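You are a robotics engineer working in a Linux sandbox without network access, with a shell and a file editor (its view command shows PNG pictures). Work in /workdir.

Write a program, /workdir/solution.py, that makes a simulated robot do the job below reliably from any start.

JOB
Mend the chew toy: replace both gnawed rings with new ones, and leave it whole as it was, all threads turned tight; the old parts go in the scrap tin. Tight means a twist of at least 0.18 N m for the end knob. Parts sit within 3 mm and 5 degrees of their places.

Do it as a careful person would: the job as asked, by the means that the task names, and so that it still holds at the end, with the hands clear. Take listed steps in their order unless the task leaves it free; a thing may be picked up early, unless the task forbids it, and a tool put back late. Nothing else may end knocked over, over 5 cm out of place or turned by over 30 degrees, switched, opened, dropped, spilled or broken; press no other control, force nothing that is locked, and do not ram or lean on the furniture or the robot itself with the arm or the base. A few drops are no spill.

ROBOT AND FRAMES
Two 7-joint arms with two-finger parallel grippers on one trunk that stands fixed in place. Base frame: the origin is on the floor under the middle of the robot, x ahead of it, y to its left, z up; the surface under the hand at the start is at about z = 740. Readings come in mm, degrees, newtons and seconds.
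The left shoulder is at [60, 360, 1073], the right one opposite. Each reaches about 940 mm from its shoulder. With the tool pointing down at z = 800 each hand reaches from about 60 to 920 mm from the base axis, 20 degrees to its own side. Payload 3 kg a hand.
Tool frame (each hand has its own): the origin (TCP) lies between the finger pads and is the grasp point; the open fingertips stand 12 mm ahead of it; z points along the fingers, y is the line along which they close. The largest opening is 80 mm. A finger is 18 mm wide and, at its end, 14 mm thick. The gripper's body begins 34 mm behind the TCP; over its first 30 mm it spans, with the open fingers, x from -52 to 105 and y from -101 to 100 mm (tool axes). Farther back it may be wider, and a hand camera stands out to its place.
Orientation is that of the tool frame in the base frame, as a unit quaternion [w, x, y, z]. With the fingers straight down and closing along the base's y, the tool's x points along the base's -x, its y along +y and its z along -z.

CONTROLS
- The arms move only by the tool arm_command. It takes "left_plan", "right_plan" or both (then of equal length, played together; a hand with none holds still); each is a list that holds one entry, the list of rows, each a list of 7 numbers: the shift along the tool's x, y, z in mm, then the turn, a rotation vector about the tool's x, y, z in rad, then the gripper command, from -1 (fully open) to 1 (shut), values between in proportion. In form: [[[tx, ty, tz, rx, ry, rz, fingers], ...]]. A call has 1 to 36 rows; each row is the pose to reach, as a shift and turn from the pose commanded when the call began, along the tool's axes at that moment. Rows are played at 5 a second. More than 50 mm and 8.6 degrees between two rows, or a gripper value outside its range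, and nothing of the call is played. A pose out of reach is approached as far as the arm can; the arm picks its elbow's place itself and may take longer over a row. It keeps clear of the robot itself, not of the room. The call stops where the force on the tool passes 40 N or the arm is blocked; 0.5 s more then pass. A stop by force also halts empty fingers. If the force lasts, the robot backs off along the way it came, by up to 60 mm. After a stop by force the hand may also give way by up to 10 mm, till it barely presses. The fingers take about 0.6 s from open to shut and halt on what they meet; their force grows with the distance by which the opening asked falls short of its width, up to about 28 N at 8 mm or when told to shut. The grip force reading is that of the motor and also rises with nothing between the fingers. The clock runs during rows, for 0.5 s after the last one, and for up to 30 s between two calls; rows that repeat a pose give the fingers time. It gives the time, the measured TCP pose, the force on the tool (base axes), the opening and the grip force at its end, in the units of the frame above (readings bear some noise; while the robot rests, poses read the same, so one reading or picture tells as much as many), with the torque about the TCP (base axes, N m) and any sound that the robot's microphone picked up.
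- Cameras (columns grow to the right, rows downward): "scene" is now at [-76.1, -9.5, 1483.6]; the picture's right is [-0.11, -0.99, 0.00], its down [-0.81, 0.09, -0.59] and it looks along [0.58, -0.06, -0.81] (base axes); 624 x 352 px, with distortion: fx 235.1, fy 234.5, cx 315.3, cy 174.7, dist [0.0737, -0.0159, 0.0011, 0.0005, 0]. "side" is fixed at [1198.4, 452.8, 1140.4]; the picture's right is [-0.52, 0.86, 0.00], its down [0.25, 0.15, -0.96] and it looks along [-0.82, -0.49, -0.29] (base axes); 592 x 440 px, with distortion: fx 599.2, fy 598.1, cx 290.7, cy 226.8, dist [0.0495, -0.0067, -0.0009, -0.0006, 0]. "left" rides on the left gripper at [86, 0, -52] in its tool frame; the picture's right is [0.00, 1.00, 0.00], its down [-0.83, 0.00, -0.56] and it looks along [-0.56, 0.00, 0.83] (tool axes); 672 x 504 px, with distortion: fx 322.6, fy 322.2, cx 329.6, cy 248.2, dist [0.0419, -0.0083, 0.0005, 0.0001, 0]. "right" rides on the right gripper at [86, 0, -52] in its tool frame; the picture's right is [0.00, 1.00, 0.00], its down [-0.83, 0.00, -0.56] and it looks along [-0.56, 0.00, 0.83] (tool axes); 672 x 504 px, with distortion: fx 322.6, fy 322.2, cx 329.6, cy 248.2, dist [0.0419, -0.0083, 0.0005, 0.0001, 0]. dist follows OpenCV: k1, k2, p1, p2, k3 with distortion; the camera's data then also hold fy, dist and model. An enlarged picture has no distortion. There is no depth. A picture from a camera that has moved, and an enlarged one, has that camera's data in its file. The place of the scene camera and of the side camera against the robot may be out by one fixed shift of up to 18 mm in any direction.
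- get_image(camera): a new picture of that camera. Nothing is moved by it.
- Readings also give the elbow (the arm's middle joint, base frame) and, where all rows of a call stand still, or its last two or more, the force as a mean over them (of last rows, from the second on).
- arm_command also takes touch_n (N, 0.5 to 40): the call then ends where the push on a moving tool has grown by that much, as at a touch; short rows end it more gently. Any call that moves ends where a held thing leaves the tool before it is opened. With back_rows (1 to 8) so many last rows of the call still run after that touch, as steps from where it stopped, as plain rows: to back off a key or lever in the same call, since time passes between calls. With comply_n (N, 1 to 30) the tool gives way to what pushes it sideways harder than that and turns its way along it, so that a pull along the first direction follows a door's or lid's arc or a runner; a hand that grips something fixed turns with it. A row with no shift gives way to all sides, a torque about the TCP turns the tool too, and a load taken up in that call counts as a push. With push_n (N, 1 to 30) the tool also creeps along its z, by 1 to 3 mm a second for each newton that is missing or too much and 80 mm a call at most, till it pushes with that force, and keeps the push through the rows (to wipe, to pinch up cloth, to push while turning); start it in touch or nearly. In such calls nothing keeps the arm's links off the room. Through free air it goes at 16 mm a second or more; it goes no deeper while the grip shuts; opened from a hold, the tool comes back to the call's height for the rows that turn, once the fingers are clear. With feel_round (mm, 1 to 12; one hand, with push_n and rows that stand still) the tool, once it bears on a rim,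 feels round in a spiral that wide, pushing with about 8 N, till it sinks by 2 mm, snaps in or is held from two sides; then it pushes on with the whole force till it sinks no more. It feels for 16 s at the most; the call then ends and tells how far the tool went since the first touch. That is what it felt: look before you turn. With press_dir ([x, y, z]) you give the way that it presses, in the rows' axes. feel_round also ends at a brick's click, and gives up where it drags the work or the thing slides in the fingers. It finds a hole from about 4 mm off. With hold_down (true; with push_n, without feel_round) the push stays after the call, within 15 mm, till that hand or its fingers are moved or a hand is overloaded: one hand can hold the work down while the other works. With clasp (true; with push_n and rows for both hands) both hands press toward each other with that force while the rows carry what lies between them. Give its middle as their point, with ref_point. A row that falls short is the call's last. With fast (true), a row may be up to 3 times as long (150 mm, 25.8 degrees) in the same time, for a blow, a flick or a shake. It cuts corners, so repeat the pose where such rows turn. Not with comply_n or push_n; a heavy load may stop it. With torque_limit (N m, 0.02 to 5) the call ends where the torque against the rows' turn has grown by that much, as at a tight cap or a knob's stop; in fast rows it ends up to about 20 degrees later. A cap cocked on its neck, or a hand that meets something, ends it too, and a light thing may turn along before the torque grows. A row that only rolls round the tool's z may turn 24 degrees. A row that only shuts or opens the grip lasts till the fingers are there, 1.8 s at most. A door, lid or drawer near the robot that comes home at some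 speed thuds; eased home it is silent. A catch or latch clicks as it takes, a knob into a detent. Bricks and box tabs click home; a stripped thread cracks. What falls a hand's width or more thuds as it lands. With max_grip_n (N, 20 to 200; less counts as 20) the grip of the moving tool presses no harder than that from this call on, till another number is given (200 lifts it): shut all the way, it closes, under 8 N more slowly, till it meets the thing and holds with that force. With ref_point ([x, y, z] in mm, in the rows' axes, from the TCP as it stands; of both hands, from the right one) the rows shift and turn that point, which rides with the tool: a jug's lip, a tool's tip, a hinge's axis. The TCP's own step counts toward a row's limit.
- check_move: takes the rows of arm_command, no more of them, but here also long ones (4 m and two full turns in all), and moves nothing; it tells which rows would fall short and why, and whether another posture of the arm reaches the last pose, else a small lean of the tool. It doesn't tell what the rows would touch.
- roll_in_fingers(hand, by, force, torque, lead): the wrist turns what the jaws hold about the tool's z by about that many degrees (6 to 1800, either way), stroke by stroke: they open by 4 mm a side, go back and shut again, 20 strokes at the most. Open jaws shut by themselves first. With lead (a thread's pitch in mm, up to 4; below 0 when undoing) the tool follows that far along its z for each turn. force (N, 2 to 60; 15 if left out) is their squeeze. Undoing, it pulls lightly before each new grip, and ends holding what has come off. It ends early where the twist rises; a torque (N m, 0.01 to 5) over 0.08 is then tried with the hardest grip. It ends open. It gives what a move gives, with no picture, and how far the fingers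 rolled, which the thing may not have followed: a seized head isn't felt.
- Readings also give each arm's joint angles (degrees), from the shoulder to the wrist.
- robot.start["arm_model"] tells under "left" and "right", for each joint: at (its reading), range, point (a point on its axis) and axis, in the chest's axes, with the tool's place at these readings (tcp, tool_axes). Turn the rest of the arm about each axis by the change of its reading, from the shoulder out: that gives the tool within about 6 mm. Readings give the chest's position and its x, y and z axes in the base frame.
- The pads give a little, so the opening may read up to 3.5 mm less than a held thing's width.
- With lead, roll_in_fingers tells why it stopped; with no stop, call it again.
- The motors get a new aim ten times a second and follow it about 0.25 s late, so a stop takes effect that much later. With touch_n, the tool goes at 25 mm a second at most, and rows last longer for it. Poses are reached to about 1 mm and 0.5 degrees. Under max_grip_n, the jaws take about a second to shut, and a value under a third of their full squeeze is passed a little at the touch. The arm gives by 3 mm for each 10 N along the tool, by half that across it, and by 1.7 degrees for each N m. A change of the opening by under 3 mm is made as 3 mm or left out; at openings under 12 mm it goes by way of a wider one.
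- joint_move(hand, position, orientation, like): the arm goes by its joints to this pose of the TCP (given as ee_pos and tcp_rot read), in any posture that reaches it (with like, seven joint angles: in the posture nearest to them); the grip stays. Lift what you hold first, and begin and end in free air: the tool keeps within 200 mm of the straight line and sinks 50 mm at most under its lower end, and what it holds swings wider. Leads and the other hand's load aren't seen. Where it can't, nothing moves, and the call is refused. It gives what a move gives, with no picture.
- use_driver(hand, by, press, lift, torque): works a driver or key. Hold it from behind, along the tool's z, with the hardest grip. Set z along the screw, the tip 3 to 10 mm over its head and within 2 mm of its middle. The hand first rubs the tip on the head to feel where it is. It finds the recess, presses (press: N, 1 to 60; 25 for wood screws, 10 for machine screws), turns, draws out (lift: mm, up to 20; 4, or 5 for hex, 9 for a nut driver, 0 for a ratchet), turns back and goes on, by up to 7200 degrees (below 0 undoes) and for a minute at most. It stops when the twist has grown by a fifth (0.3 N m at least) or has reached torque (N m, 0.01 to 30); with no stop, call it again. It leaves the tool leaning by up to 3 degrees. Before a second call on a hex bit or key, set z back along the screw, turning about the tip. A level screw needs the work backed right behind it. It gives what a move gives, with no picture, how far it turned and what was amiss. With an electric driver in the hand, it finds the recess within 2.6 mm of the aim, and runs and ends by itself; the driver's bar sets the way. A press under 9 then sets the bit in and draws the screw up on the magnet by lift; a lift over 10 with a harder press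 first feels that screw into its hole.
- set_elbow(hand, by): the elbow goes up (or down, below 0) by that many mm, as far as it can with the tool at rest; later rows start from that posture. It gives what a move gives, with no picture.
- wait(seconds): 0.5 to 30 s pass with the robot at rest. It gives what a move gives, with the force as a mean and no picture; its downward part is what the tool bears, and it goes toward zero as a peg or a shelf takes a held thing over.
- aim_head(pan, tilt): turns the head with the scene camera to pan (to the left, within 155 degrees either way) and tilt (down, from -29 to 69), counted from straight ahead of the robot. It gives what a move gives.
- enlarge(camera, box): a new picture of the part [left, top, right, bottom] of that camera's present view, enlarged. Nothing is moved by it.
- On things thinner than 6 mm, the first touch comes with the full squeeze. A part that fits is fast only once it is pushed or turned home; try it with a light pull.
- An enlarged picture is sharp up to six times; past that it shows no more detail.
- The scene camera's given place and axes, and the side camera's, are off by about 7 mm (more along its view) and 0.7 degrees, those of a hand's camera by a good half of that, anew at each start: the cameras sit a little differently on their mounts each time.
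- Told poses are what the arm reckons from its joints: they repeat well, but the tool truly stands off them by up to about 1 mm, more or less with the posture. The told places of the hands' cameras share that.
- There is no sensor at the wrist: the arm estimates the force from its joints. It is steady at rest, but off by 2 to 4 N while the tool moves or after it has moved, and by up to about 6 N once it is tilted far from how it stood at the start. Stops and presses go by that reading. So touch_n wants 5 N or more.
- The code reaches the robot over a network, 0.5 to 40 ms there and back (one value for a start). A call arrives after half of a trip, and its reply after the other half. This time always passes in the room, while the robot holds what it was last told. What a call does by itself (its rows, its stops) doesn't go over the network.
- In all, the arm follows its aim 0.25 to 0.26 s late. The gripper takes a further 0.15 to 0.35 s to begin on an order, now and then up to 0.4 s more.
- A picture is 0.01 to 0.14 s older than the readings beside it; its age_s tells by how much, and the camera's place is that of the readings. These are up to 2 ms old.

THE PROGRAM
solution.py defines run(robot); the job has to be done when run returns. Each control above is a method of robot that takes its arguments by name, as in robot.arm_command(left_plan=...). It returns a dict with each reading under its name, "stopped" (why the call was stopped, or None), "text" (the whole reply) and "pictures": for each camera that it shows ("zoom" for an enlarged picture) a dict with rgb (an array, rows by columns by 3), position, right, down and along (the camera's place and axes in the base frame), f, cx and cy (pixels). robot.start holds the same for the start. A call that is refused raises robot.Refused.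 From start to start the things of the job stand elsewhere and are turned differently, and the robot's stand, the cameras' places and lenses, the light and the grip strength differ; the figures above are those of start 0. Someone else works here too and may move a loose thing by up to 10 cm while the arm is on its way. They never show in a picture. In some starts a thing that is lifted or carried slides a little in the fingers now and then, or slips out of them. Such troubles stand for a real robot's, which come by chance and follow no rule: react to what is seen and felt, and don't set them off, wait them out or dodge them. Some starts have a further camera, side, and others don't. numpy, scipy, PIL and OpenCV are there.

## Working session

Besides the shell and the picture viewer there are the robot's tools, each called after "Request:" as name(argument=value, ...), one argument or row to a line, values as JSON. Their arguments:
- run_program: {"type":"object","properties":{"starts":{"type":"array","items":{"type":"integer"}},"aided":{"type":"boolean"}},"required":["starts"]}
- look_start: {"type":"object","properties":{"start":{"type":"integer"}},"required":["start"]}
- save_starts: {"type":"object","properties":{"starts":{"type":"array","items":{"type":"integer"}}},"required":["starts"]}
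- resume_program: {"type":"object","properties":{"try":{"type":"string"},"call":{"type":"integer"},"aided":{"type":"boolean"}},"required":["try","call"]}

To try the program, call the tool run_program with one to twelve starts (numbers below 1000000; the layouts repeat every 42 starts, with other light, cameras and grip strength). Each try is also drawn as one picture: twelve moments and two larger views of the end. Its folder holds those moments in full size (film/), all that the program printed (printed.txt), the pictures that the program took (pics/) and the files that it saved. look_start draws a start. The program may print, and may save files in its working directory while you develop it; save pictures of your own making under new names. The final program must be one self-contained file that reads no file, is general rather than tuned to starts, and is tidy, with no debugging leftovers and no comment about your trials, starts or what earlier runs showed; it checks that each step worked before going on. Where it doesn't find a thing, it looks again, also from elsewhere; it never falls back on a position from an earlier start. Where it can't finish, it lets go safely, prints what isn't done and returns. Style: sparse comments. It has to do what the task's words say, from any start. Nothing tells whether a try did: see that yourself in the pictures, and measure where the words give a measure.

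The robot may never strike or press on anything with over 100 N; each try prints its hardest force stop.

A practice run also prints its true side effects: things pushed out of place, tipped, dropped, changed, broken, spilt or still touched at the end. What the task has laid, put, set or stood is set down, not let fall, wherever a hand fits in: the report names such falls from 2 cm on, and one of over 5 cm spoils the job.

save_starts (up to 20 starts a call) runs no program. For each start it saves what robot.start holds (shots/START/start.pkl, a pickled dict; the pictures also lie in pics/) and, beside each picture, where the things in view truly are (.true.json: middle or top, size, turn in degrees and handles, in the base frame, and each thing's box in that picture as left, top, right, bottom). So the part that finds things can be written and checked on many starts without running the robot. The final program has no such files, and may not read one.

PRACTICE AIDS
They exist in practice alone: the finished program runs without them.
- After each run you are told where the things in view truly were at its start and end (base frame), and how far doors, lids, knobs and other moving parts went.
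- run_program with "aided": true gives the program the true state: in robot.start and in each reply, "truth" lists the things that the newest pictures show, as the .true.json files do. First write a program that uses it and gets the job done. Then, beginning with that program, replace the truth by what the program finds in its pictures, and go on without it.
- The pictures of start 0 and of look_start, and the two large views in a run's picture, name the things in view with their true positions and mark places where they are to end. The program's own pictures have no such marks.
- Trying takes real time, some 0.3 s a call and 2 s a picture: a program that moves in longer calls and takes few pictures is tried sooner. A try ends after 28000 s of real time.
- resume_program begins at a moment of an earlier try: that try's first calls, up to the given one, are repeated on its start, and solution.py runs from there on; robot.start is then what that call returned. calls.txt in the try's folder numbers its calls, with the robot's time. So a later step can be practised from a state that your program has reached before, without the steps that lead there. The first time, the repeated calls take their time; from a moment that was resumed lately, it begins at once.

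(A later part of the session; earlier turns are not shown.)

```bash
cd /workdir && cat src/f_job.py
```

```text
# ---------------------------------------------------------------- ways to things

Way = namedtuple('Way', 'cost tilt legs')


def grip_path(name, xy, heading, tilt, stations, lean=0.0):
    """Tool poses for a held part; a station tells how far short of the spot its underside is, and how high."""
    hold = spin(UP, heading) @ spin([0, 1, 0], lean) @ kind_of(name).hold
    return [(at(xy, z) - short * toward(heading) - hold, tool_axes(heading, tilt - lean)) for short, z in stations]


def table_leg(room, name, tilt):
    stations = (0, TABLE + 50), (0, TABLE)
    return Leg([grip_path(name, room.spots[name], heading, tilt, stations) for heading in range(0, 360, 10)],
               (name, 'table'))


def parking_leg(room, name, tilt):
    spots, costs = room.parking(name)
    headings, stations = range(0, 360, 30), ((55, TABLE + 50), (0, TABLE + 50), (0, TABLE))
    return Leg([grip_path(name, xy, heading, tilt, stations) for xy in spots for heading in headings],
               (name, 'table'), np.repeat(costs, len(headings)))


def axle_leg(room, name, tilt):
    if name == 'knob':
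        return screw_leg(room, 1 if name in room.stack else -1)
    high, rings = TABLE + AXLE_HEIGHT + 14, len(room.stack) - (name in room.stack)
    stations = (64, high), (0, high), (0, level(rings))
    return Leg([grip_path(name, room.spots['toy'], heading, tilt, stations) for heading in range(0, 360, 10)], ('toy',))


def screw_leg(room, way):
    """Down to the knob and through one stroke."""
    paths = []
    for heading in range(0, 360, 12):
        paths.append(grip_path('knob', room.spots['toy'], heading, 0, [(45, level(5) + 50), (0, level(5) + 50)]))
        for turn in np.linspace(0, STROKE, 7):
            paths[-1] += grip_path('knob', room.spots['toy'], heading + way * turn, 0, [(0, level(5))])
    return Leg(paths, ('toy',))


def tin_leg(room, name, tilt):
    """Along the tin's length the fingers fit inside it; across, they let go from a little higher."""
    ends = [room.tin[:2] + side * 29 * toward(room.tin[2] + 90)[:2] for side in (1, -1)]
    for taken in room.scrapped.values():
        ends = [max(ends, key=lambda xy: norm(xy - taken))]
    paths, extra = [], []
    for xy, turn in itertools.product(ends, range(0, 360, 15)):
        heading, across, high = room.tin[2] + turn, abs(wrap(turn - 90, 180)) > 30, TIN_FLOOR + 45
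        paths.append(grip_path(name, room.tin, heading, tilt, [(95, high + 45), (50, high + 10)], 12)
                     + grip_path(name, xy, heading, tilt, [(0, high), (0, TIN_FLOOR + 6 + 11 * across)], 12))
        extra.append(15.0 * across)
    return Leg(paths, ('tin', 'table'), np.array(extra))


def righting_leg(room, name, lie, tilt):
    """Grips on a tumbled part that bring it upright, or from its head onto its side, once the fingers have the tilt."""
    paths, extra, tcp = [], [], lie.centre + 8 * UP
    reach = kind_of(name).radius + 9
    tips = np.array([(x, side * y, FINGERTIP) for x in (-9, 9) for y in (reach, reach + 7, reach + 14) for side in (1, -1)])
    for heading, lean in itertools.product(range(0, 360, 15), range(-36, 67, 6)):
        _, y, z = tool_axes(heading, lean).T
        skew, y = y @ lie.axis, unit(y - (y @ lie.axis) * lie.axis)
        x = unit(np.cross(y, z))
        rot = np.column_stack([x, y, np.cross(x, y)])
        left = np.degrees(np.arccos(0.999 * tool_axes(0, tilt)[2] @ rot.T @ lie.axis))
        left = abs(left - 90) if lie.axis[2] < -0.3 else left
        corners = tcp + np.vstack([tips, GRIPPER_CORNERS]) @ rot.T
        walls = np.abs(room.tin_gap(corners)).min()
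        if abs(skew) < 0.4 and left < 20 and corners[:, 2].min() > TABLE + 1:
            paths.append([(tcp + 60 * UP, rot), (tcp, rot), (tcp + 60 * UP, tool_axes(heading, lean))])
            extra.append(left / 3 + 10 * abs(skew) + 5 * max(6 - walls, 0))
    return Leg(paths, ('tin', 'table'), np.array(extra))


def meeting(hand):
    """Where a hand is to hold the toy by its knob, and the other hand's way to the base there."""
    pos, rot = hand.aim
    inward = unit((hand.other.arm.shoulder - pos) * [1, 1, 0])
    best = None
    for shift, lift in itertools.product((0, 70, 140, 210), (52, 70, 100)):
        extra = shift / 15 + lift / 4
        if best and best[1].cost < extra:
            continue
        site = pos + shift * inward + lift * UP
        held, reached = hand.arm.follow(hand.joints[None], site[None], rot[None])
        base = at(site, TABLE + lift + BASE_HEIGHT / 2)
        if not reached[0] or hand.strain(held, ('toy',))[0] > 20 or hand.room.gap(base, ('toy',)) < 45:
            continue
        paths = [[(base - back * toward(heading) + up * UP, tool_axes(heading, 88))
                  for back, up in ((170, 35), (100, 10), (50, 0), (3, 0))] for heading in range(0, 360, 10)]
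        plan = hand.other.plan(Leg(paths, ('toy', 'hands'), extra), held[0])
        if plan and (best is None or plan.cost < best[1].cost):
            best = site, plan
    if best is None:
        raise Trouble('the second hand cannot get at the toy')
    return best


# ---------------------------------------------------------------- the job

class Job:
    """Each step tells whether it is done, and picks up from the known state when it is run again."""

    def __init__(self, robot):
        self.link, self.room = Link(robot), Room()
        self.hands = [Hand(self.link, self.room, name) for name in HANDS]
        self.hands[0].other, self.hands[1].other = self.hands[::-1]
        self.hand = self.hands[0]
        self.eyes = Eyes(self.link, self.room)

    def steps(self):
        yield 'find the parts', self.survey
        for name, goal in (('knob', 'table'), ('nub 2', 'table'), ('gnawed 2', 'tin'), ('spacer', 'table'),
                           ('gnawed 1', 'tin'), ('treat 1', 'axle'), ('spacer', 'axle'), ('treat 2', 'axle'),
                           ('nub 2', 'axle')):
            yield f'move {name} to the {goal}', partial(self.bring, name, goal)
        yield 'screw the knob on tight', lambda: self.bring('knob', 'axle') and self.screw_down() and self.make_tight()

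    def persist(self, step):
        reasons = ['it does not take']
        for _ in range(ATTEMPTS):
            try:
                if step():
                    return
            except Trouble as trouble:
                reasons.append(str(trouble))
                if isinstance(trouble, Blocked):
                    self.room.mishaps.append(self.hand.pose)
                self.back_off()
                if reasons.count(reasons[-1]) > 3:
                    break
        raise Trouble(reasons[-1])

    def back_off(self):
        """Takes the hand up into free air, with its part if that is a loose one."""
        hand = self.hand
        for _ in range(2):
            with suppress(Trouble):
                if hand.part in self.room.stack or (hand.part is None and hand.width < 60):
                    hand.release(14)
                at_toy = 'toy' in self.room.spots and norm(hand.aim[0][:2] - self.room.spots['toy']) < 70
                missing = TABLE + (165 if at_toy else 65) - hand.aim[0][2]
                if missing > 3:
                    hand.rise(missing, step=8)
                if hand.part is None:
                    hand.grip(76)
                return

    def withdraw(self):
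        """Sets down what is still held and takes both hands away."""
        with suppress(Trouble):
            self.persist(lambda: self.hand.part is None or self.park(self.hand.part))
        if self.hand.part:
            with suppress(Trouble):
                self.hand.lower(self.hand.underside(self.hand.part)[2] - TABLE, step=5)
                self.hand.release(14)
            self.back_off()
        for hand in (self.hand, self.hand.other):
            with suppress(Trouble):
                hand.retire()

    def survey(self):
        for hand, side in zip(self.hands, (1, -1)):
            hand.rest = hand.reach(np.array([380, side * 450, TABLE + 410]), tool_axes(180, 0))
            self.eyes.look(hand)
        self.hand.other.retire()
        self.eyes.look(self.hand.other)
        return self.eyes.survey(self.hand)

    def choose(self, ways, right_cost=3.0):
        """Takes the easiest way and hand, and sends the other hand off; gives the posture for the second leg."""
        least, best = np.inf, None
        for way, (hand, cost) in itertools.product(ways, zip(self.hands, (0.0, right_cost))):
            cost, postures = cost + way.cost + 2.0 * hand.resting, [None]
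            for leg in way.legs[::-1]:
                plan = hand.plan(leg, hand.other.rest, postures[-1]) if cost < least else None
                cost += plan.cost if plan else np.inf
                postures.append(plan and plan.posture)
            if cost < least:
                least, best = cost, (hand, way.tilt, postures[-2])
        if best is None:
            raise Trouble('neither hand gets there')
        self.hand, self.hand.tilt, later = best
        self.hand.other.retire()
        return later

    def approach(self, leg, thing=None, near=None):
        """Goes to the start of a leg and gives its path, shifted to where the thing is seen from there."""
        plan = self.hand.plan(leg, near=near)
        if plan is None:
            raise Trouble(f'the {thing or "table"} is out of reach')
        path = self.hand.part and self.hand.carry(leg, plan.cost + 70)
        if not path:
            self.hand.travel(plan.posture)
        shift = at(self.eyes.spot(self.hand, thing), 0) if thing else 0
        return [(pos + shift, rot) for pos, rot in path or plan.path]

    # ------------------------------------------------------------ moving parts

    def holder_of(self, name):
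        holders = {'axle': self.room.stack, 'table': self.room.spots, 'tin': self.room.scrapped, 'hand': [self.hand.part]}
        return next((holder for holder, names in holders.items() if name in names), None)

    def bring(self, name, goal):
        """Takes a part to its goal, or to a free spot from where another grip or hand gets it there."""
        leg, put = {'table': (parking_leg, self.park), 'tin': (tin_leg, self.scrap),
                    'axle': (axle_leg, self.start_knob if name == 'knob' else self.thread)}[goal]
        if self.holder_of(name) is None:
            self.recover(name)
        if self.holder_of(name) not in (goal, 'hand'):
            self.take(name, leg)
        if self.holder_of(name) == 'hand':
            tilt = kind_of(name).tilt
            direct = self.hand.tilt == tilt and self.hand.plan(leg(self.room, name, tilt))
            (put if direct else self.park)(name)
        return self.holder_of(name) == goal

    def recover(self, name):
        """Finds a part that got away: on the table, on the axle or in the tin."""
        room, hand, tilt = self.room, self.hand, kind_of(name).tilt
        near = hand.pose[0][:2]
        if self.eyes.note(self.eyes.look(hand), name, near, 120):
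            return
        if norm(near - room.spots['toy']) < 90:
            self.choose([Way(0, tilt, [axle_leg(room, name, tilt)])])
            self.approach(axle_leg(room, name, tilt))
            if self.eyes.tops_axle(self.hand, name):
                room.stack.append(name)
                return
        if name.startswith('gnawed') and self.eyes.new_in_tin(self.eyes.look_down(self.hand, room.tin, 250), name):
            return
        lie = self.eyes.locate(self.hand, name, near)
        if name.startswith('gnawed') and room.tin_gap(at(lie.centre, TABLE)) < -12:
            room.scrapped[name] = lie.centre[:2]
        elif lie.axis[2] > 0.99 and lie.centre[2] < TABLE + kind_of(name).height and room.tin_gap(lie.centre) > 0:
            room.spots[name] = lie.centre[:2]
        else:
            self.set_right(name, lie)

    def set_right(self, name, lie):
        """Picks up a part that has tumbled, turns it and puts it on a free spot."""
        room = self.room
        self.open_for(name)
        later = self.choose([Way(0, tilt, (righting_leg(room, name, lie, tilt), parking_leg(room, name, tilt)))
                             for tilt in (24.0, 52.0, 38.0, 8.0, -8.0, -24.0)])
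        hand = self.hand
        above, (pos, rot), level_jaws = self.approach(righting_leg(room, name, lie, hand.tilt), near=later)
        hand.settle(pos + 35 * UP, rot)
        hand.lower(35, step=4)
        self.close_on(name)
        turn = tool_axes(0, hand.tilt) @ rot.T
        hand.sag = max(turn[2] @ (pos - lie.centre) + depth_below(name, turn @ lie.axis) + kind_of(name).hold[2], 0)
        hand.move(*above, step=8)
        hand.move(*level_jaws)

    def open_for(self, name):
        for hand in self.hands:
            hand.opening = 2 * kind_of(name).radius + 18

    def take(self, name, goal_leg):
        room, kind, on_axle = self.room, kind_of(name), name in self.room.stack
        source = axle_leg if on_axle else table_leg
        ways = [(0, kind.tilt, goal_leg), (15, kind.tilt, parking_leg)]
        if kind.tilt and not on_axle:
            ways += [(18, tilt, parking_leg) for tilt in (24.0, 0.0, 52.0)]
        self.open_for(name)
        later = self.choose([Way(cost, tilt, (source(room, name, tilt), leg(room, name, tilt)))
                             for cost, tilt, leg in ways])
        path = self.approach(source(room, name, self.hand.tilt), 'toy' if on_axle else name, later)
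        (self.pick_up if not on_axle else self.unscrew if name == 'knob' else self.pull_off)(name, path)

    def close_on(self, name):
        """Grips a part, a little deeper if it has given way."""
        hand, kind = self.hand, kind_of(name)
        for opening in (kind.squeeze, kind.squeeze - 3.5):
            with suppress(Blocked):
                hand.grip(opening)
            if hand.reading('gripper_force') > 3 and -9 < hand.width - 2 * kind.radius < 3:
                hand.part, hand.sag = name, 0.0
                return
        raise Blocked(f'the fingers missed {name}')

    def pick_up(self, name, path):
        above, down = path
        self.hand.move(*above)
        self.hand.settle(*down)
        self.close_on(name)
        del self.room.spots[name]
        self.hand.move(*above, step=10)

    def pull_off(self, name, path):
        hand, (aside, above, down) = self.hand, path
        hand.move(*above)
        hand.settle(*down)
        self.close_on(name)
        self.room.stack.pop()
        hand.rise(above[0][2] - down[0][2], step=6)
        hand.move(*aside)

    def set_down(self, path):
        self.hand.move(*path[-2])
        for height, step in ((10, 14), (0.7, 4)):
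            self.hand.move(path[-1][0] + (height + self.hand.sag) * UP, step=step)

    def park(self, name):
        room, hand = self.room, self.hand
        path = self.approach(parking_leg(room, name, hand.tilt))
        xy = (path[-1][0] + hand.underside(name) - hand.pose[0])[:2]
        if not self.eyes.vacant(hand, xy):
            room.avoided.append(xy)
            return False
        self.set_down(path)
        if name == 'knob':
            self.leave_knob()
        else:
            hand.release(14)
        hand.move(*path[-2], step=15)
        return self.eyes.note(self.eyes.look(hand), name, xy, 30)

    def scrap(self, name):
        hand = self.hand
        path = self.approach(tin_leg(self.room, name, hand.tilt), 'tin')
        self.set_down(path)
        hand.release(8)
        hand.move(*path[-2], step=15)
        self.eyes.new_in_tin(self.eyes.look(hand), name)

    def thread(self, name):
        """Slides the held ring down the axle. One that sits badly in the fingers is put down for a new grip."""
        hand = self.hand
        aside, above, down = self.approach(axle_leg(self.room, name, hand.tilt), 'toy')
        off = self.eyes.ring_offset(hand)
        if off is None:
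            return self.park(name)
        hand.move(above[0] - off, above[1])
        hand.settle(above[0] - off - 9 * UP, above[1])
        seated = hand.lower(above[0][2] - down[0][2] - 10, step=5)
        if seated:
            hand.release(14)
        else:
            self.room.mishaps.append(hand.pose)
        hand.rise(above[0][2] - hand.aim[0][2], step=12 if seated else 6)
        hand.move(*aside)
        if not seated:
            return self.park(name)
        if self.eyes.tops_axle(hand, name):
            self.room.stack.append(name)

    # ------------------------------------------------------------ the knob

    def seize_knob(self, pos, rot):
        self.hand.settle(pos + (self.room.knob_level - level(5)) * UP, rot)
        self.close_on('knob')

    def leave_knob(self):
        """Lets go of the knob. If it hangs on a pad, it is rocked off against what it stands on."""
        hand, (pos, rot) = self.hand, self.hand.aim
        for lean in (15, -15, 20, -20, 0):
            hand.release(14)
            if not self.eyes.knob_clings(hand):
                return
            hand.move(pos + 8 * UP, rot @ spin([0, 1, 0], lean), step=3)
            hand.move(pos - 12 * UP, step=1.5)
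            hand.move(pos, rot, step=3)
            self.close_on('knob')
        raise Trouble('the knob hangs on a finger')

    def stroke(self, angle):
        """Turns the held knob while pressing the toy down, so that the table holds its base."""
        hand = self.hand
        bend = hand.press(min(0.55 * hand.reading('gripper_force'), 18))
        hand.twist(np.sign(angle) * 4, PITCH)
        hand.twist(angle - np.sign(angle) * 4, PITCH)
        self.room.slack += angle
        hand.move(hand.aim[0] - bend, step=5)

    def knob_lifts_off(self):
        """Lifts the knob a little; if the toy comes along, it is set back."""
        before = self.eyes.spacer_height(self.hand)
        self.hand.rise(7, step=3)
        if self.eyes.spacer_height(self.hand) - before < 2.8:
            return True
        self.hand.rise(-7, step=3)
        return False

    def unscrew(self, name, path):
        hand, room = self.hand, self.room
        hand.move(*path[1])
        while room.slack < 2.5 * THREAD_TURN:
            self.seize_knob(*path[2])
            self.stroke(STROKE)
            if room.slack > THREAD_TURN and self.knob_lifts_off():
                room.stack.remove(name)
                room.slack = THREAD_TURN
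                hand.rise(33, step=8)
                return
            hand.release(14)
            hand.twist(-STROKE)
        raise Trouble('the knob does not come off')

    def start_knob(self, name):
        """Sets the knob on the axle and turns it till the thread takes."""
        hand, room = self.hand, self.room
        path = self.approach(screw_leg(room, -1), 'toy')
        hand.move(*path[1])
        hand.settle(path[2][0] + 26 * UP, path[2][1])
        if hand.lower(16, step=3):
            for _ in range(2):
                room.slack = THREAD_TURN
                self.stroke(-STROKE)
                if not self.knob_lifts_off():
                    room.stack.append(name)
                    self.leave_knob()
                    break
                hand.twist(STROKE)
                hand.rise(-7, step=3)
        hand.move(path[1][0], step=8)
        if hand.part:
            self.park(name)
        else:
            hand.twist(STROKE)

    def screw_down(self):
        hand, room = self.hand, self.room
        if room.slack <= 0:
            return True
        path = self.approach(screw_leg(room, -1), 'toy')
        hand.move(*path[1])
        while room.slack > 0:
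            angle = min(room.slack, STROKE)
            self.seize_knob(*path[2])
            self.stroke(-angle)
            if room.slack > 0:
                hand.release(14)
            else:
                self.leave_knob()
            hand.twist(angle)
        hand.move(*path[1], step=12)
        gap = self.knob_gap()
        room.slack = 360 * gap / PITCH if gap > 2 else 0
        return room.slack == 0

    def knob_gap(self):
        """How far the knob stands above its seat, as felt with the fingertips."""
        hand, above, seat = self.hand, self.hand.aim, TABLE + TOY_HEIGHT + FINGERTIP
        hand.opening = 16
        hand.move(at(above[0], seat + 13), step=2)
        hand.lower(22, step=2)
        gap = hand.pose[0][2] - seat
        hand.move(*above, step=12)
        return gap

    def make_tight(self):
        """The table can't hold the base against the last twist, so the toy is lifted into the other hand for it."""
        self.choose([Way(0, 0.0, [screw_leg(self.room, -1)])], right_cost=-25)
        hand, helper = self.hand, self.hand.other
        hand.opening, helper.opening = 76, 80
        path = self.approach(screw_leg(self.room, -1), 'toy')
        hand.move(*path[1])
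        hand.twist(-STROKE / 2)
        self.seize_knob(*path[5])
        (pos, rot), (site, plan) = hand.aim, meeting(hand)
        helper.travel(plan.posture)
        hand.move(at(pos, site[2]), step=8)
        hand.move(site, step=15)
        turn = wrap(bearing(plan.path[0][1][:, 2]) + 20 - hand.heading, 180)
        hand.twist(turn)
        tight = False
        with suppress(Blocked):
            tight = self.twist_against(helper, plan.path)
        with suppress(Blocked):
            helper.grip(80)
            for pose in plan.path[-2::-1]:
                helper.move(*pose)
        hand.twist(tight * OVERRUN - turn)
        hand.move(at(pos, site[2]), step=15)
        hand.move(pos + 10 * UP, step=10)
        hand.move(pos - UP, step=3)
        self.leave_knob()
        hand.rise(50)
        helper.retire()
        self.room.slack = 0 if tight else 2 * STROKE
        return self.eyes.note(self.eyes.look(hand), 'toy', pos, 30) and tight

    def twist_against(self, helper, path):
        hand = self.hand
        for pose in path[1:-1]:
            helper.move(*pose)
            hand.check_load()
        helper.settle(*path[-1])
        if abs(helper.grip(0) - 2 * kind_of('knob').radius) > 3.5:
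            raise Blocked('the second hand missed the base')
        idle = max(hand.reading('ft_torque')[2], 0)
        for _ in range(45):
            hand.twist(-0.9, PITCH)
            if hand.reading('ft_torque')[2] - idle > TIGHT:
                return True
        return False


def run(robot):
    job = Job(robot)
    steps = list(job.steps())
    try:
        while steps:
            job.persist(steps[0][1])
            del steps[0]
        print('The chew toy is mended.')
    except Trouble as trouble:
        print(f'Not done, since {trouble}:', '; '.join(what for what, _ in steps))
    job.withdraw()
```

```bash
cd /workdir && cat src/a_kin.py src/c_view.py
```

```text
"""Mend the chew toy: swap its two gnawed rings for new ones and screw the end knob tight."""
import itertools
from collections import defaultdict, namedtuple
from contextlib import suppress
from functools import cached_property, partial

import cv2
import numpy as np
from scipy import ndimage
from scipy.optimize import least_squares
from scipy.spatial import Delaunay, KDTree
from scipy.spatial.transform import Rotation

HANDS = ('left', 'right')
UP = np.array([0.0, 0.0, 1.0])
TABLE = 740.0
SIDE_LIMIT = 800.0
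ATTEMPTS = 12
TOUCH = 9.0
RANDOM = np.random.default_rng(0)

CAMERA, FINGERTIP = np.array([86.0, 0.0, -52.0]), 12.0
GRIPPER_CORNERS = np.array([(x, side * y, z) for side in (1, -1)
                            for x, y, z in ((-51, 20, -39), (105, 21, -43), (-22, 101, -38), (22, 101, -38))])
PAD_FACE, PAD_HEEL = (9.0, 9.2), (8.25, -5.4)  # where a pad borders on its finger: x and y, y and z

LEAFLET_WIDTH = 420.0
LEAFLET_SLOPE = np.array([0.0, -153.0, 265.0])  # from the sheet's lower edge to its upper one
TIN_SIZE = np.array([100.0, 140.0, 22.0])
TIN_FLOOR = TABLE + 4.0

# squeeze: the opening asked for to hold it; tilt: the fingers' lean, which lets the gripper pass beside the axle;
# hold: from the TCP to its underside, as ahead, aside and up
Kind = namedtuple('Kind', 'radius height squeeze tilt hold', defaults=(48.0, (3.0, 0.0, -16.2)))
KINDS = {'knob': Kind(28.5, 30.0, 0.0, 0.0, (0.0, 0.0, -17.0)),
         'nub': Kind(27.0, 14.0, 48.3), 'spacer': Kind(27.0, 14.0, 48.3),
         'gnawed': Kind(23.0, 14.0, 39.3), 'treat': Kind(23.0, 14.0, 39.6)}
BASE_HEIGHT, RING_HEIGHT, AXLE_HEIGHT, TOY_HEIGHT = 30.0, 14.0, 114.0, 130.0
AXLE_RADIUS, HOLE_RADIUS = 6.0, 7.0
PITCH = 1.5
THREAD_TURN = 2340.0  # degrees from the thread's start to a little past the knob's seat
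OVERRUN = 55.0  # how far the whole toy turns along past that seat
STROKE = 270.0
TIGHT = 0.45  # N m as read; the reading may be off by 0.1

WOOD, OVEREXPOSED = np.array([1.0, 0.767, 0.5]), np.array([1.4, 1.28, 1.0])
COLOURS = {  # hue, its tolerance, least and greatest saturation
    'knob': (170, 40, 0.17, 1.0), 'nub': (21, 10, 0.67, 1.0), 'spacer': (270, 40, 0.25, 1.0),
    'treat': (53, 17, 0.1, 0.52), 'gnawed': (26, 4.5, 0.38, 0.7),
    'wood': (32, 6, 0.22, 0.68), 'pale': (180, 180, 0.0, 0.32)}


# ---------------------------------------------------------------- geometry

def kind_of(name):
    return KINDS[name.split()[0]]


def norm(v):
    return np.linalg.norm(v, axis=-1)


def unit(v):
    return v / norm(v)[..., None]


def wrap(angle, period=360.0):
    return (angle + period / 2) % period - period / 2


def bearing(v):
    return np.degrees(np.arctan2(v[..., 1], v[..., 0]))


def toward(angle):
    a = np.radians(angle)
    return np.stack([np.cos(a), np.sin(a), np.zeros_like(a)], -1)


def at(xy, z):
    return np.array([xy[0], xy[1], z], float)


def spin(axis, angle):
    """Rotation matrices about one axis, for any array of angles in degrees."""
    a = np.radians(np.asarray(angle, float))[..., None, None]
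    k = np.array([[0, -axis[2], axis[1]], [axis[2], 0, -axis[0]], [-axis[1], axis[0], 0]])
    return np.eye(3) + np.sin(a) * k + (1 - np.cos(a)) * (k @ k)


def tool_axes(heading, tilt):
    """Fingers leaning by tilt toward the heading, jaws level, the camera on the heading's side."""
    return spin(UP, heading) @ spin([0, 1, 0], -tilt) @ np.diag([1.0, -1.0, -1.0])


def apply(rot, v):
    return (rot @ v[..., None])[..., 0]


def angle_about(axis, u, v):
    return np.degrees(np.arctan2(np.cross(u, v) @ axis, (u * v).sum(-1) - (u @ axis) * (v @ axis)))


def two_angles(outer, inner, u, v, branch):
    """Angles about two crossing axes that take u to v; NaN where there are none."""
    c, side = outer @ inner, np.cross(outer, inner)
    a = (v @ outer - c * (u @ inner)) / (1 - c * c)
    b = (u @ inner - c * (v @ outer)) / (1 - c * c)
    g = np.sqrt(((v * v).sum(-1) - a * a - b * b - 2 * a * b * c) / (side @ side))
    mid = a[..., None] * outer + b[..., None] * inner + branch * g[..., None] * side
    return angle_about(outer, mid, v), angle_about(inner, u, mid)


# ---------------------------------------------------------------- arm model

class Arm:
    """Kinematics of one arm in the base frame, and balls that cover its links."""

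    def __init__(self, model, chest, chest_axes):
        frame = np.array(chest_axes).T
        self.zero = np.array(model['at'])
        self.low, self.high = np.array(model['range']).T
        self.point = np.array(model['point']) @ frame.T + chest
        self.axis = unit(np.array(model['axis']) @ frame.T)
        self.tcp = frame @ model['tcp'] + chest
        self.rot = Rotation.from_matrix(frame @ np.array(model['tool_axes']).T).as_matrix()
        self.shoulder = self.point[1]
        balls = self.link_balls() + [(6, self.tcp + self.rot @ c, r) for c, r in self.hand_balls()]
        self.link, self.centre, self.radius = (np.array(column) for column in zip(*balls))

    def link_balls(self):
        shoulder, upper, elbow, wrist = self.point[1:5]
        pin, fore, knuckle = self.axis[3], self.axis[4], self.axis[5]
        fore = fore * np.sign(fore @ (wrist - elbow))
        balls = [(1, shoulder + k * self.axis[1], 62) for k in (-70, 0, 70)]
        balls += [(2, shoulder + k * (upper - shoulder), 63) for k in (0.35, 0.55, 0.75)]
        balls += [(2, elbow + k * pin, 58) for k in (-58, 0, 58)]
        balls += [(3, wrist - k * fore, 60) for k in (320, 270, 220)]
        balls += [(4, wrist - k * fore + s * knuckle, r)
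                  for k, s, r in ((180, 45, 48), (130, 78, 36), (90, 86, 36), (50, 90, 38), (0, 82, 52), (0, 35, 52))]
        return balls + [(5, wrist - 5 * knuckle, 52)]

    @staticmethod
    def hand_balls():
        balls = [((0, 0, z), 49) for z in (-245, -205, -170, -140)]
        balls += [((x, 62, -120), 28) for x in (-12, 12)] + [((0, -80, -105), 24)]
        balls += [((0, y, -78), 30) for y in range(-75, 76, 30)]
        balls += [((0, y, -54), 24) for y in range(-80, 81, 20)]
        balls += [((-38, y, z), 17) for y in (-8, 8) for z in (-54, -72)]
        return balls + [((58, 0, -78), 12), ((90, 0, -60), 22)]

    def chain(self, q):
        q = np.atleast_2d(q)
        rot, shift = np.broadcast_to(np.eye(3), (len(q), 3, 3)), np.zeros((len(q), 3))
        rots, shifts = [], []
        for j in range(7):
            step = spin(self.axis[j], q[:, j] - self.zero[j])
            shift = shift + apply(rot, self.point[j] - step @ self.point[j])
            rot = rot @ step
            rots.append(rot)
            shifts.append(shift)
        return np.stack(rots, 1), np.stack(shifts, 1)

    def forward(self, q):
        """TCP places, tool axes and ball centres for an array of postures."""
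        rots, shifts = self.chain(q)
        balls = np.concatenate([(rots[:, j] @ self.centre[self.link == j].T).transpose(0, 2, 1) + shifts[:, j, None]
                                for j in range(1, 7)], 1)
        return rots[:, 6] @ self.tcp + shifts[:, 6], rots[:, 6] @ self.rot, balls

    def follow(self, q, pos, rot):
        """The postures that straight tool moves to these poses lead to, and which of them get there."""
        for _ in range(7):
            rots, shifts = self.chain(q)
            tcp = rots[:, 6] @ self.tcp + shifts[:, 6]
            turn = Rotation.from_matrix(rot @ (rots[:, 6] @ self.rot).transpose(0, 2, 1)).as_rotvec()
            miss = np.concatenate([(pos - tcp) / 1000, turn], 1)
            axes = apply(rots, self.axis)
            jac = np.concatenate([np.cross(axes, tcp[:, None] - apply(rots, self.point) - shifts) / 1000, axes], 2)
            step = np.degrees(jac @ np.linalg.solve(jac.transpose(0, 2, 1) @ jac + 1e-5 * np.eye(6), miss[..., None]))
            size = np.abs(step).max(1)
            q = q + step[..., 0] * np.minimum(1, 15 / (size + 1e-9))
            if size.max() < 0.01:
                break
        return q, np.abs(miss).max(1) < 0.002

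    def joint_room(self, q):
        return np.minimum(q - self.low, self.high - q).min(-1)

    def postures(self, pos, rot):
        """The distinct postures that reach a pose, found for a sweep of the last joint."""
        last = np.arange(self.low[6] + 2, self.high[6] - 2, 0.7)
        axis, shoulder, elbow, wrist = self.axis, self.shoulder, self.point[3], self.point[4]
        whole = rot @ self.rot.T
        back = whole @ spin(axis[6], self.zero[6] - last)
        reach = pos + whole @ (self.point[6] - self.tcp) + back @ (wrist - self.point[6]) - shoulder
        a, b = wrist - elbow, shoulder - elbow
        now = angle_about(axis[3], a, b)
        found = []
        with np.errstate(invalid='ignore'):
            inner = np.degrees(np.arccos((a @ a + b @ b - norm(reach) ** 2) / (2 * norm(a) * norm(b))))
            t4 = now - np.sign(now) * inner
            seen = spin(axis[3], -t4) @ b - a
            for branch in (1, -1):
                t5, t6 = two_angles(axis[4], axis[5], -apply(back.transpose(0, 2, 1), reach), seen, branch)
                ok = np.isfinite(t5)
                rest = back[ok] @ spin(axis[5], -t6[ok]) @ spin(axis[4], -t5[ok]) @ spin(axis[3], -t4[ok])
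                for other in (1, -1):
                    t1, t2 = two_angles(axis[0], axis[1], axis[2], rest @ axis[2], other)
                    t3 = angle_about(axis[2], axis[3], spin(axis[1], -t2) @ spin(axis[0], -t1) @ rest @ axis[3])
                    found.append(np.stack([t1, t2, t3, t4[ok], t5[ok], t6[ok], last[ok] - self.zero[6]], 1))
        middle = (self.low + self.high) / 2
        q = middle + wrap(np.concatenate(found) + self.zero - middle)
        q = q[self.joint_room(q) > 2]
        return q[np.unique(np.round(q[:, [0, 2, 4]] / 14), axis=0, return_index=True)[1]]


# ---------------------------------------------------------------- pictures

def hsv(rgb):
    return cv2.split(cv2.cvtColor(rgb, cv2.COLOR_RGB2HSV))


class View:
    """A picture with its camera's place, corrected by a shift and a turn in the camera's own axes."""

    def __init__(self, picture, lens=np.zeros(6)):
        self.picture = picture
        self.rgb = np.asarray(picture['rgb'], np.float32)
        told = np.array([picture['right'], picture['down'], picture['along']], float).T
        self.position = np.array(picture['position'], float) + told @ lens[:3]
        self.axes = told @ Rotation.from_rotvec(lens[3:], degrees=True).as_matrix()
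        self.focal = np.array([picture['f'], picture.get('fy', picture['f'])])
        self.middle = np.array([picture['cx'], picture['cy']])
        self.dist = np.array(picture.get('dist', np.zeros(5)), float)
        self.veil = np.zeros(self.rgb.shape[:2], np.float32)

    @cached_property
    def shades(self):
        return np.log(cv2.GaussianBlur(self.rgb, (0, 0), 0.7) + 15) + self.veil[..., None]

    @cached_property
    def masks(self):
        """Where each colour may be. The wood tells the camera's cast; a channel at its limit may truly be higher."""
        rgb = cv2.GaussianBlur(self.rgb, (0, 0), 0.9) / 255
        excess = np.where(rgb > 0.96, OVEREXPOSED, 1).astype(np.float32)
        hue, saturation, value = hsv(rgb)
        wood = (np.abs(hue - 33) < 9) & (np.abs(saturation - 0.5) < 0.17) & (np.abs(value - 0.68) < 0.3)
        if wood.mean() > 0.05:
            gains = WOOD / np.median(rgb[wood & (saturation >= np.median(saturation[wood]))], 0)
            rgb *= np.clip(gains / gains[1], 0.85, 1.18)
        hue, saturation, value = np.stack([hsv(rgb), hsv(rgb * excess)], 1)
        return {name: ((np.abs(hue - middle) <= span) & (saturation >= low) & (saturation <= high)
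                       & (value > 0.12)).any(0) + self.veil for name, (middle, span, low, high) in COLOURS.items()}

    def hide(self, corners):
        """Blanks out a convex body."""
        cv2.fillConvexPoly(self.veil, cv2.convexHull(self.project(corners).round().astype(np.int32)), np.nan)

    def project(self, points):
        local = (points - self.position) @ self.axes
        x, y = np.moveaxis(np.clip(local[..., :2] / np.maximum(local[..., 2:], 1e-3), -2, 2), -1, 0)
        k1, k2, p1, p2, k3 = self.dist
        r2 = np.minimum(x * x + y * y, 4)
        gain = 1 + r2 * (k1 + r2 * (k2 + r2 * k3))
        bent = [x * gain + 2 * p1 * x * y + p2 * (r2 + 2 * x * x), y * gain + 2 * p2 * x * y + p1 * (r2 + 2 * y * y)]
        return np.stack(bent, -1) * self.focal + self.middle

    def sample(self, points, image):
        """An image's values at points in space; NaN outside the picture."""
        pixels = self.project(points).astype(np.float32)
        flat = pixels.reshape(-1, 2)
        padded = np.pad(flat, ((0, -len(flat) % 1024), (0, 0))).reshape(-1, 1024, 2)
        values = cv2.remap(image, padded, None, cv2.INTER_LINEAR, borderValue=(np.nan,) * 3)
        return values.reshape(-1, *image.shape[2:])[:len(flat)].reshape(pixels.shape[:-1] + image.shape[2:])


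def pad_borders(width):
    """Points on the two borders between each dark pad and its white finger, in the tool's frame."""
    k = np.linspace(0, 1, 12)
    lines = [np.stack([np.full(12, PAD_FACE[0]), np.full(12, width / 2 + PAD_FACE[1]), -4.5 + 13.5 * k], 1),
             np.stack([-7 + 13 * k, np.full(12, width / 2 + PAD_HEEL[0]), np.full(12, PAD_HEEL[1])], 1)]
    return np.array([line * [1, side, 1] for side in (1, -1) for line in lines])


def find_lens(picture, pose, width):
    """How a hand's camera truly sits, judged by where it shows the finger pads."""
    borders = pad_borders(width)
    outward = np.sign(borders[..., 1:2]) * pose[1][:, 1]
    points = pose[0] + borders @ pose[1].T
    view = View(picture)
    grey = cv2.GaussianBlur(view.rgb.min(2), (0, 0), 0.8)
    steps = np.arange(-13, 13.1)
    shifts = np.stack(np.meshgrid(steps, steps, 1.8 * steps), -1).reshape(-1, 3)
    moved = points - (shifts @ view.axes.T)[:, None, None]
    rise = view.sample(moved + 0.8 * outward, grey) - view.sample(moved - 0.8 * outward, grey)
    lens = np.append(shifts[np.log(np.fmax(rise, 10)).sum((1, 2)).argmax()], np.zeros(3))
    free = [0, 1, 2, 5]
    for reach in (2.5, 1.5):
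        offsets = np.linspace(-reach, reach, 41)
        view = View(picture, lens)
        profile = view.sample(points[:, :, None] + offsets[:, None] * outward[:, :, None], grey)
        slope = np.maximum(np.gradient(profile, axis=-1), 0) ** 2 + 1e-6
        seen = view.project(points + (slope @ offsets / slope.sum(-1))[..., None] * outward)

        def misses(values):
            lens[free] = values
            lines = View(picture, lens).project(points)
            across = unit(lines[:, -1:] - lines[:, :1])[..., ::-1] * [1, -1]
            return ((lines - seen) * across).sum(-1).ravel()

        fit = least_squares(misses, lens[free], loss='soft_l1')
        lens[free] = fit.x
    return lens, fit.fun
```

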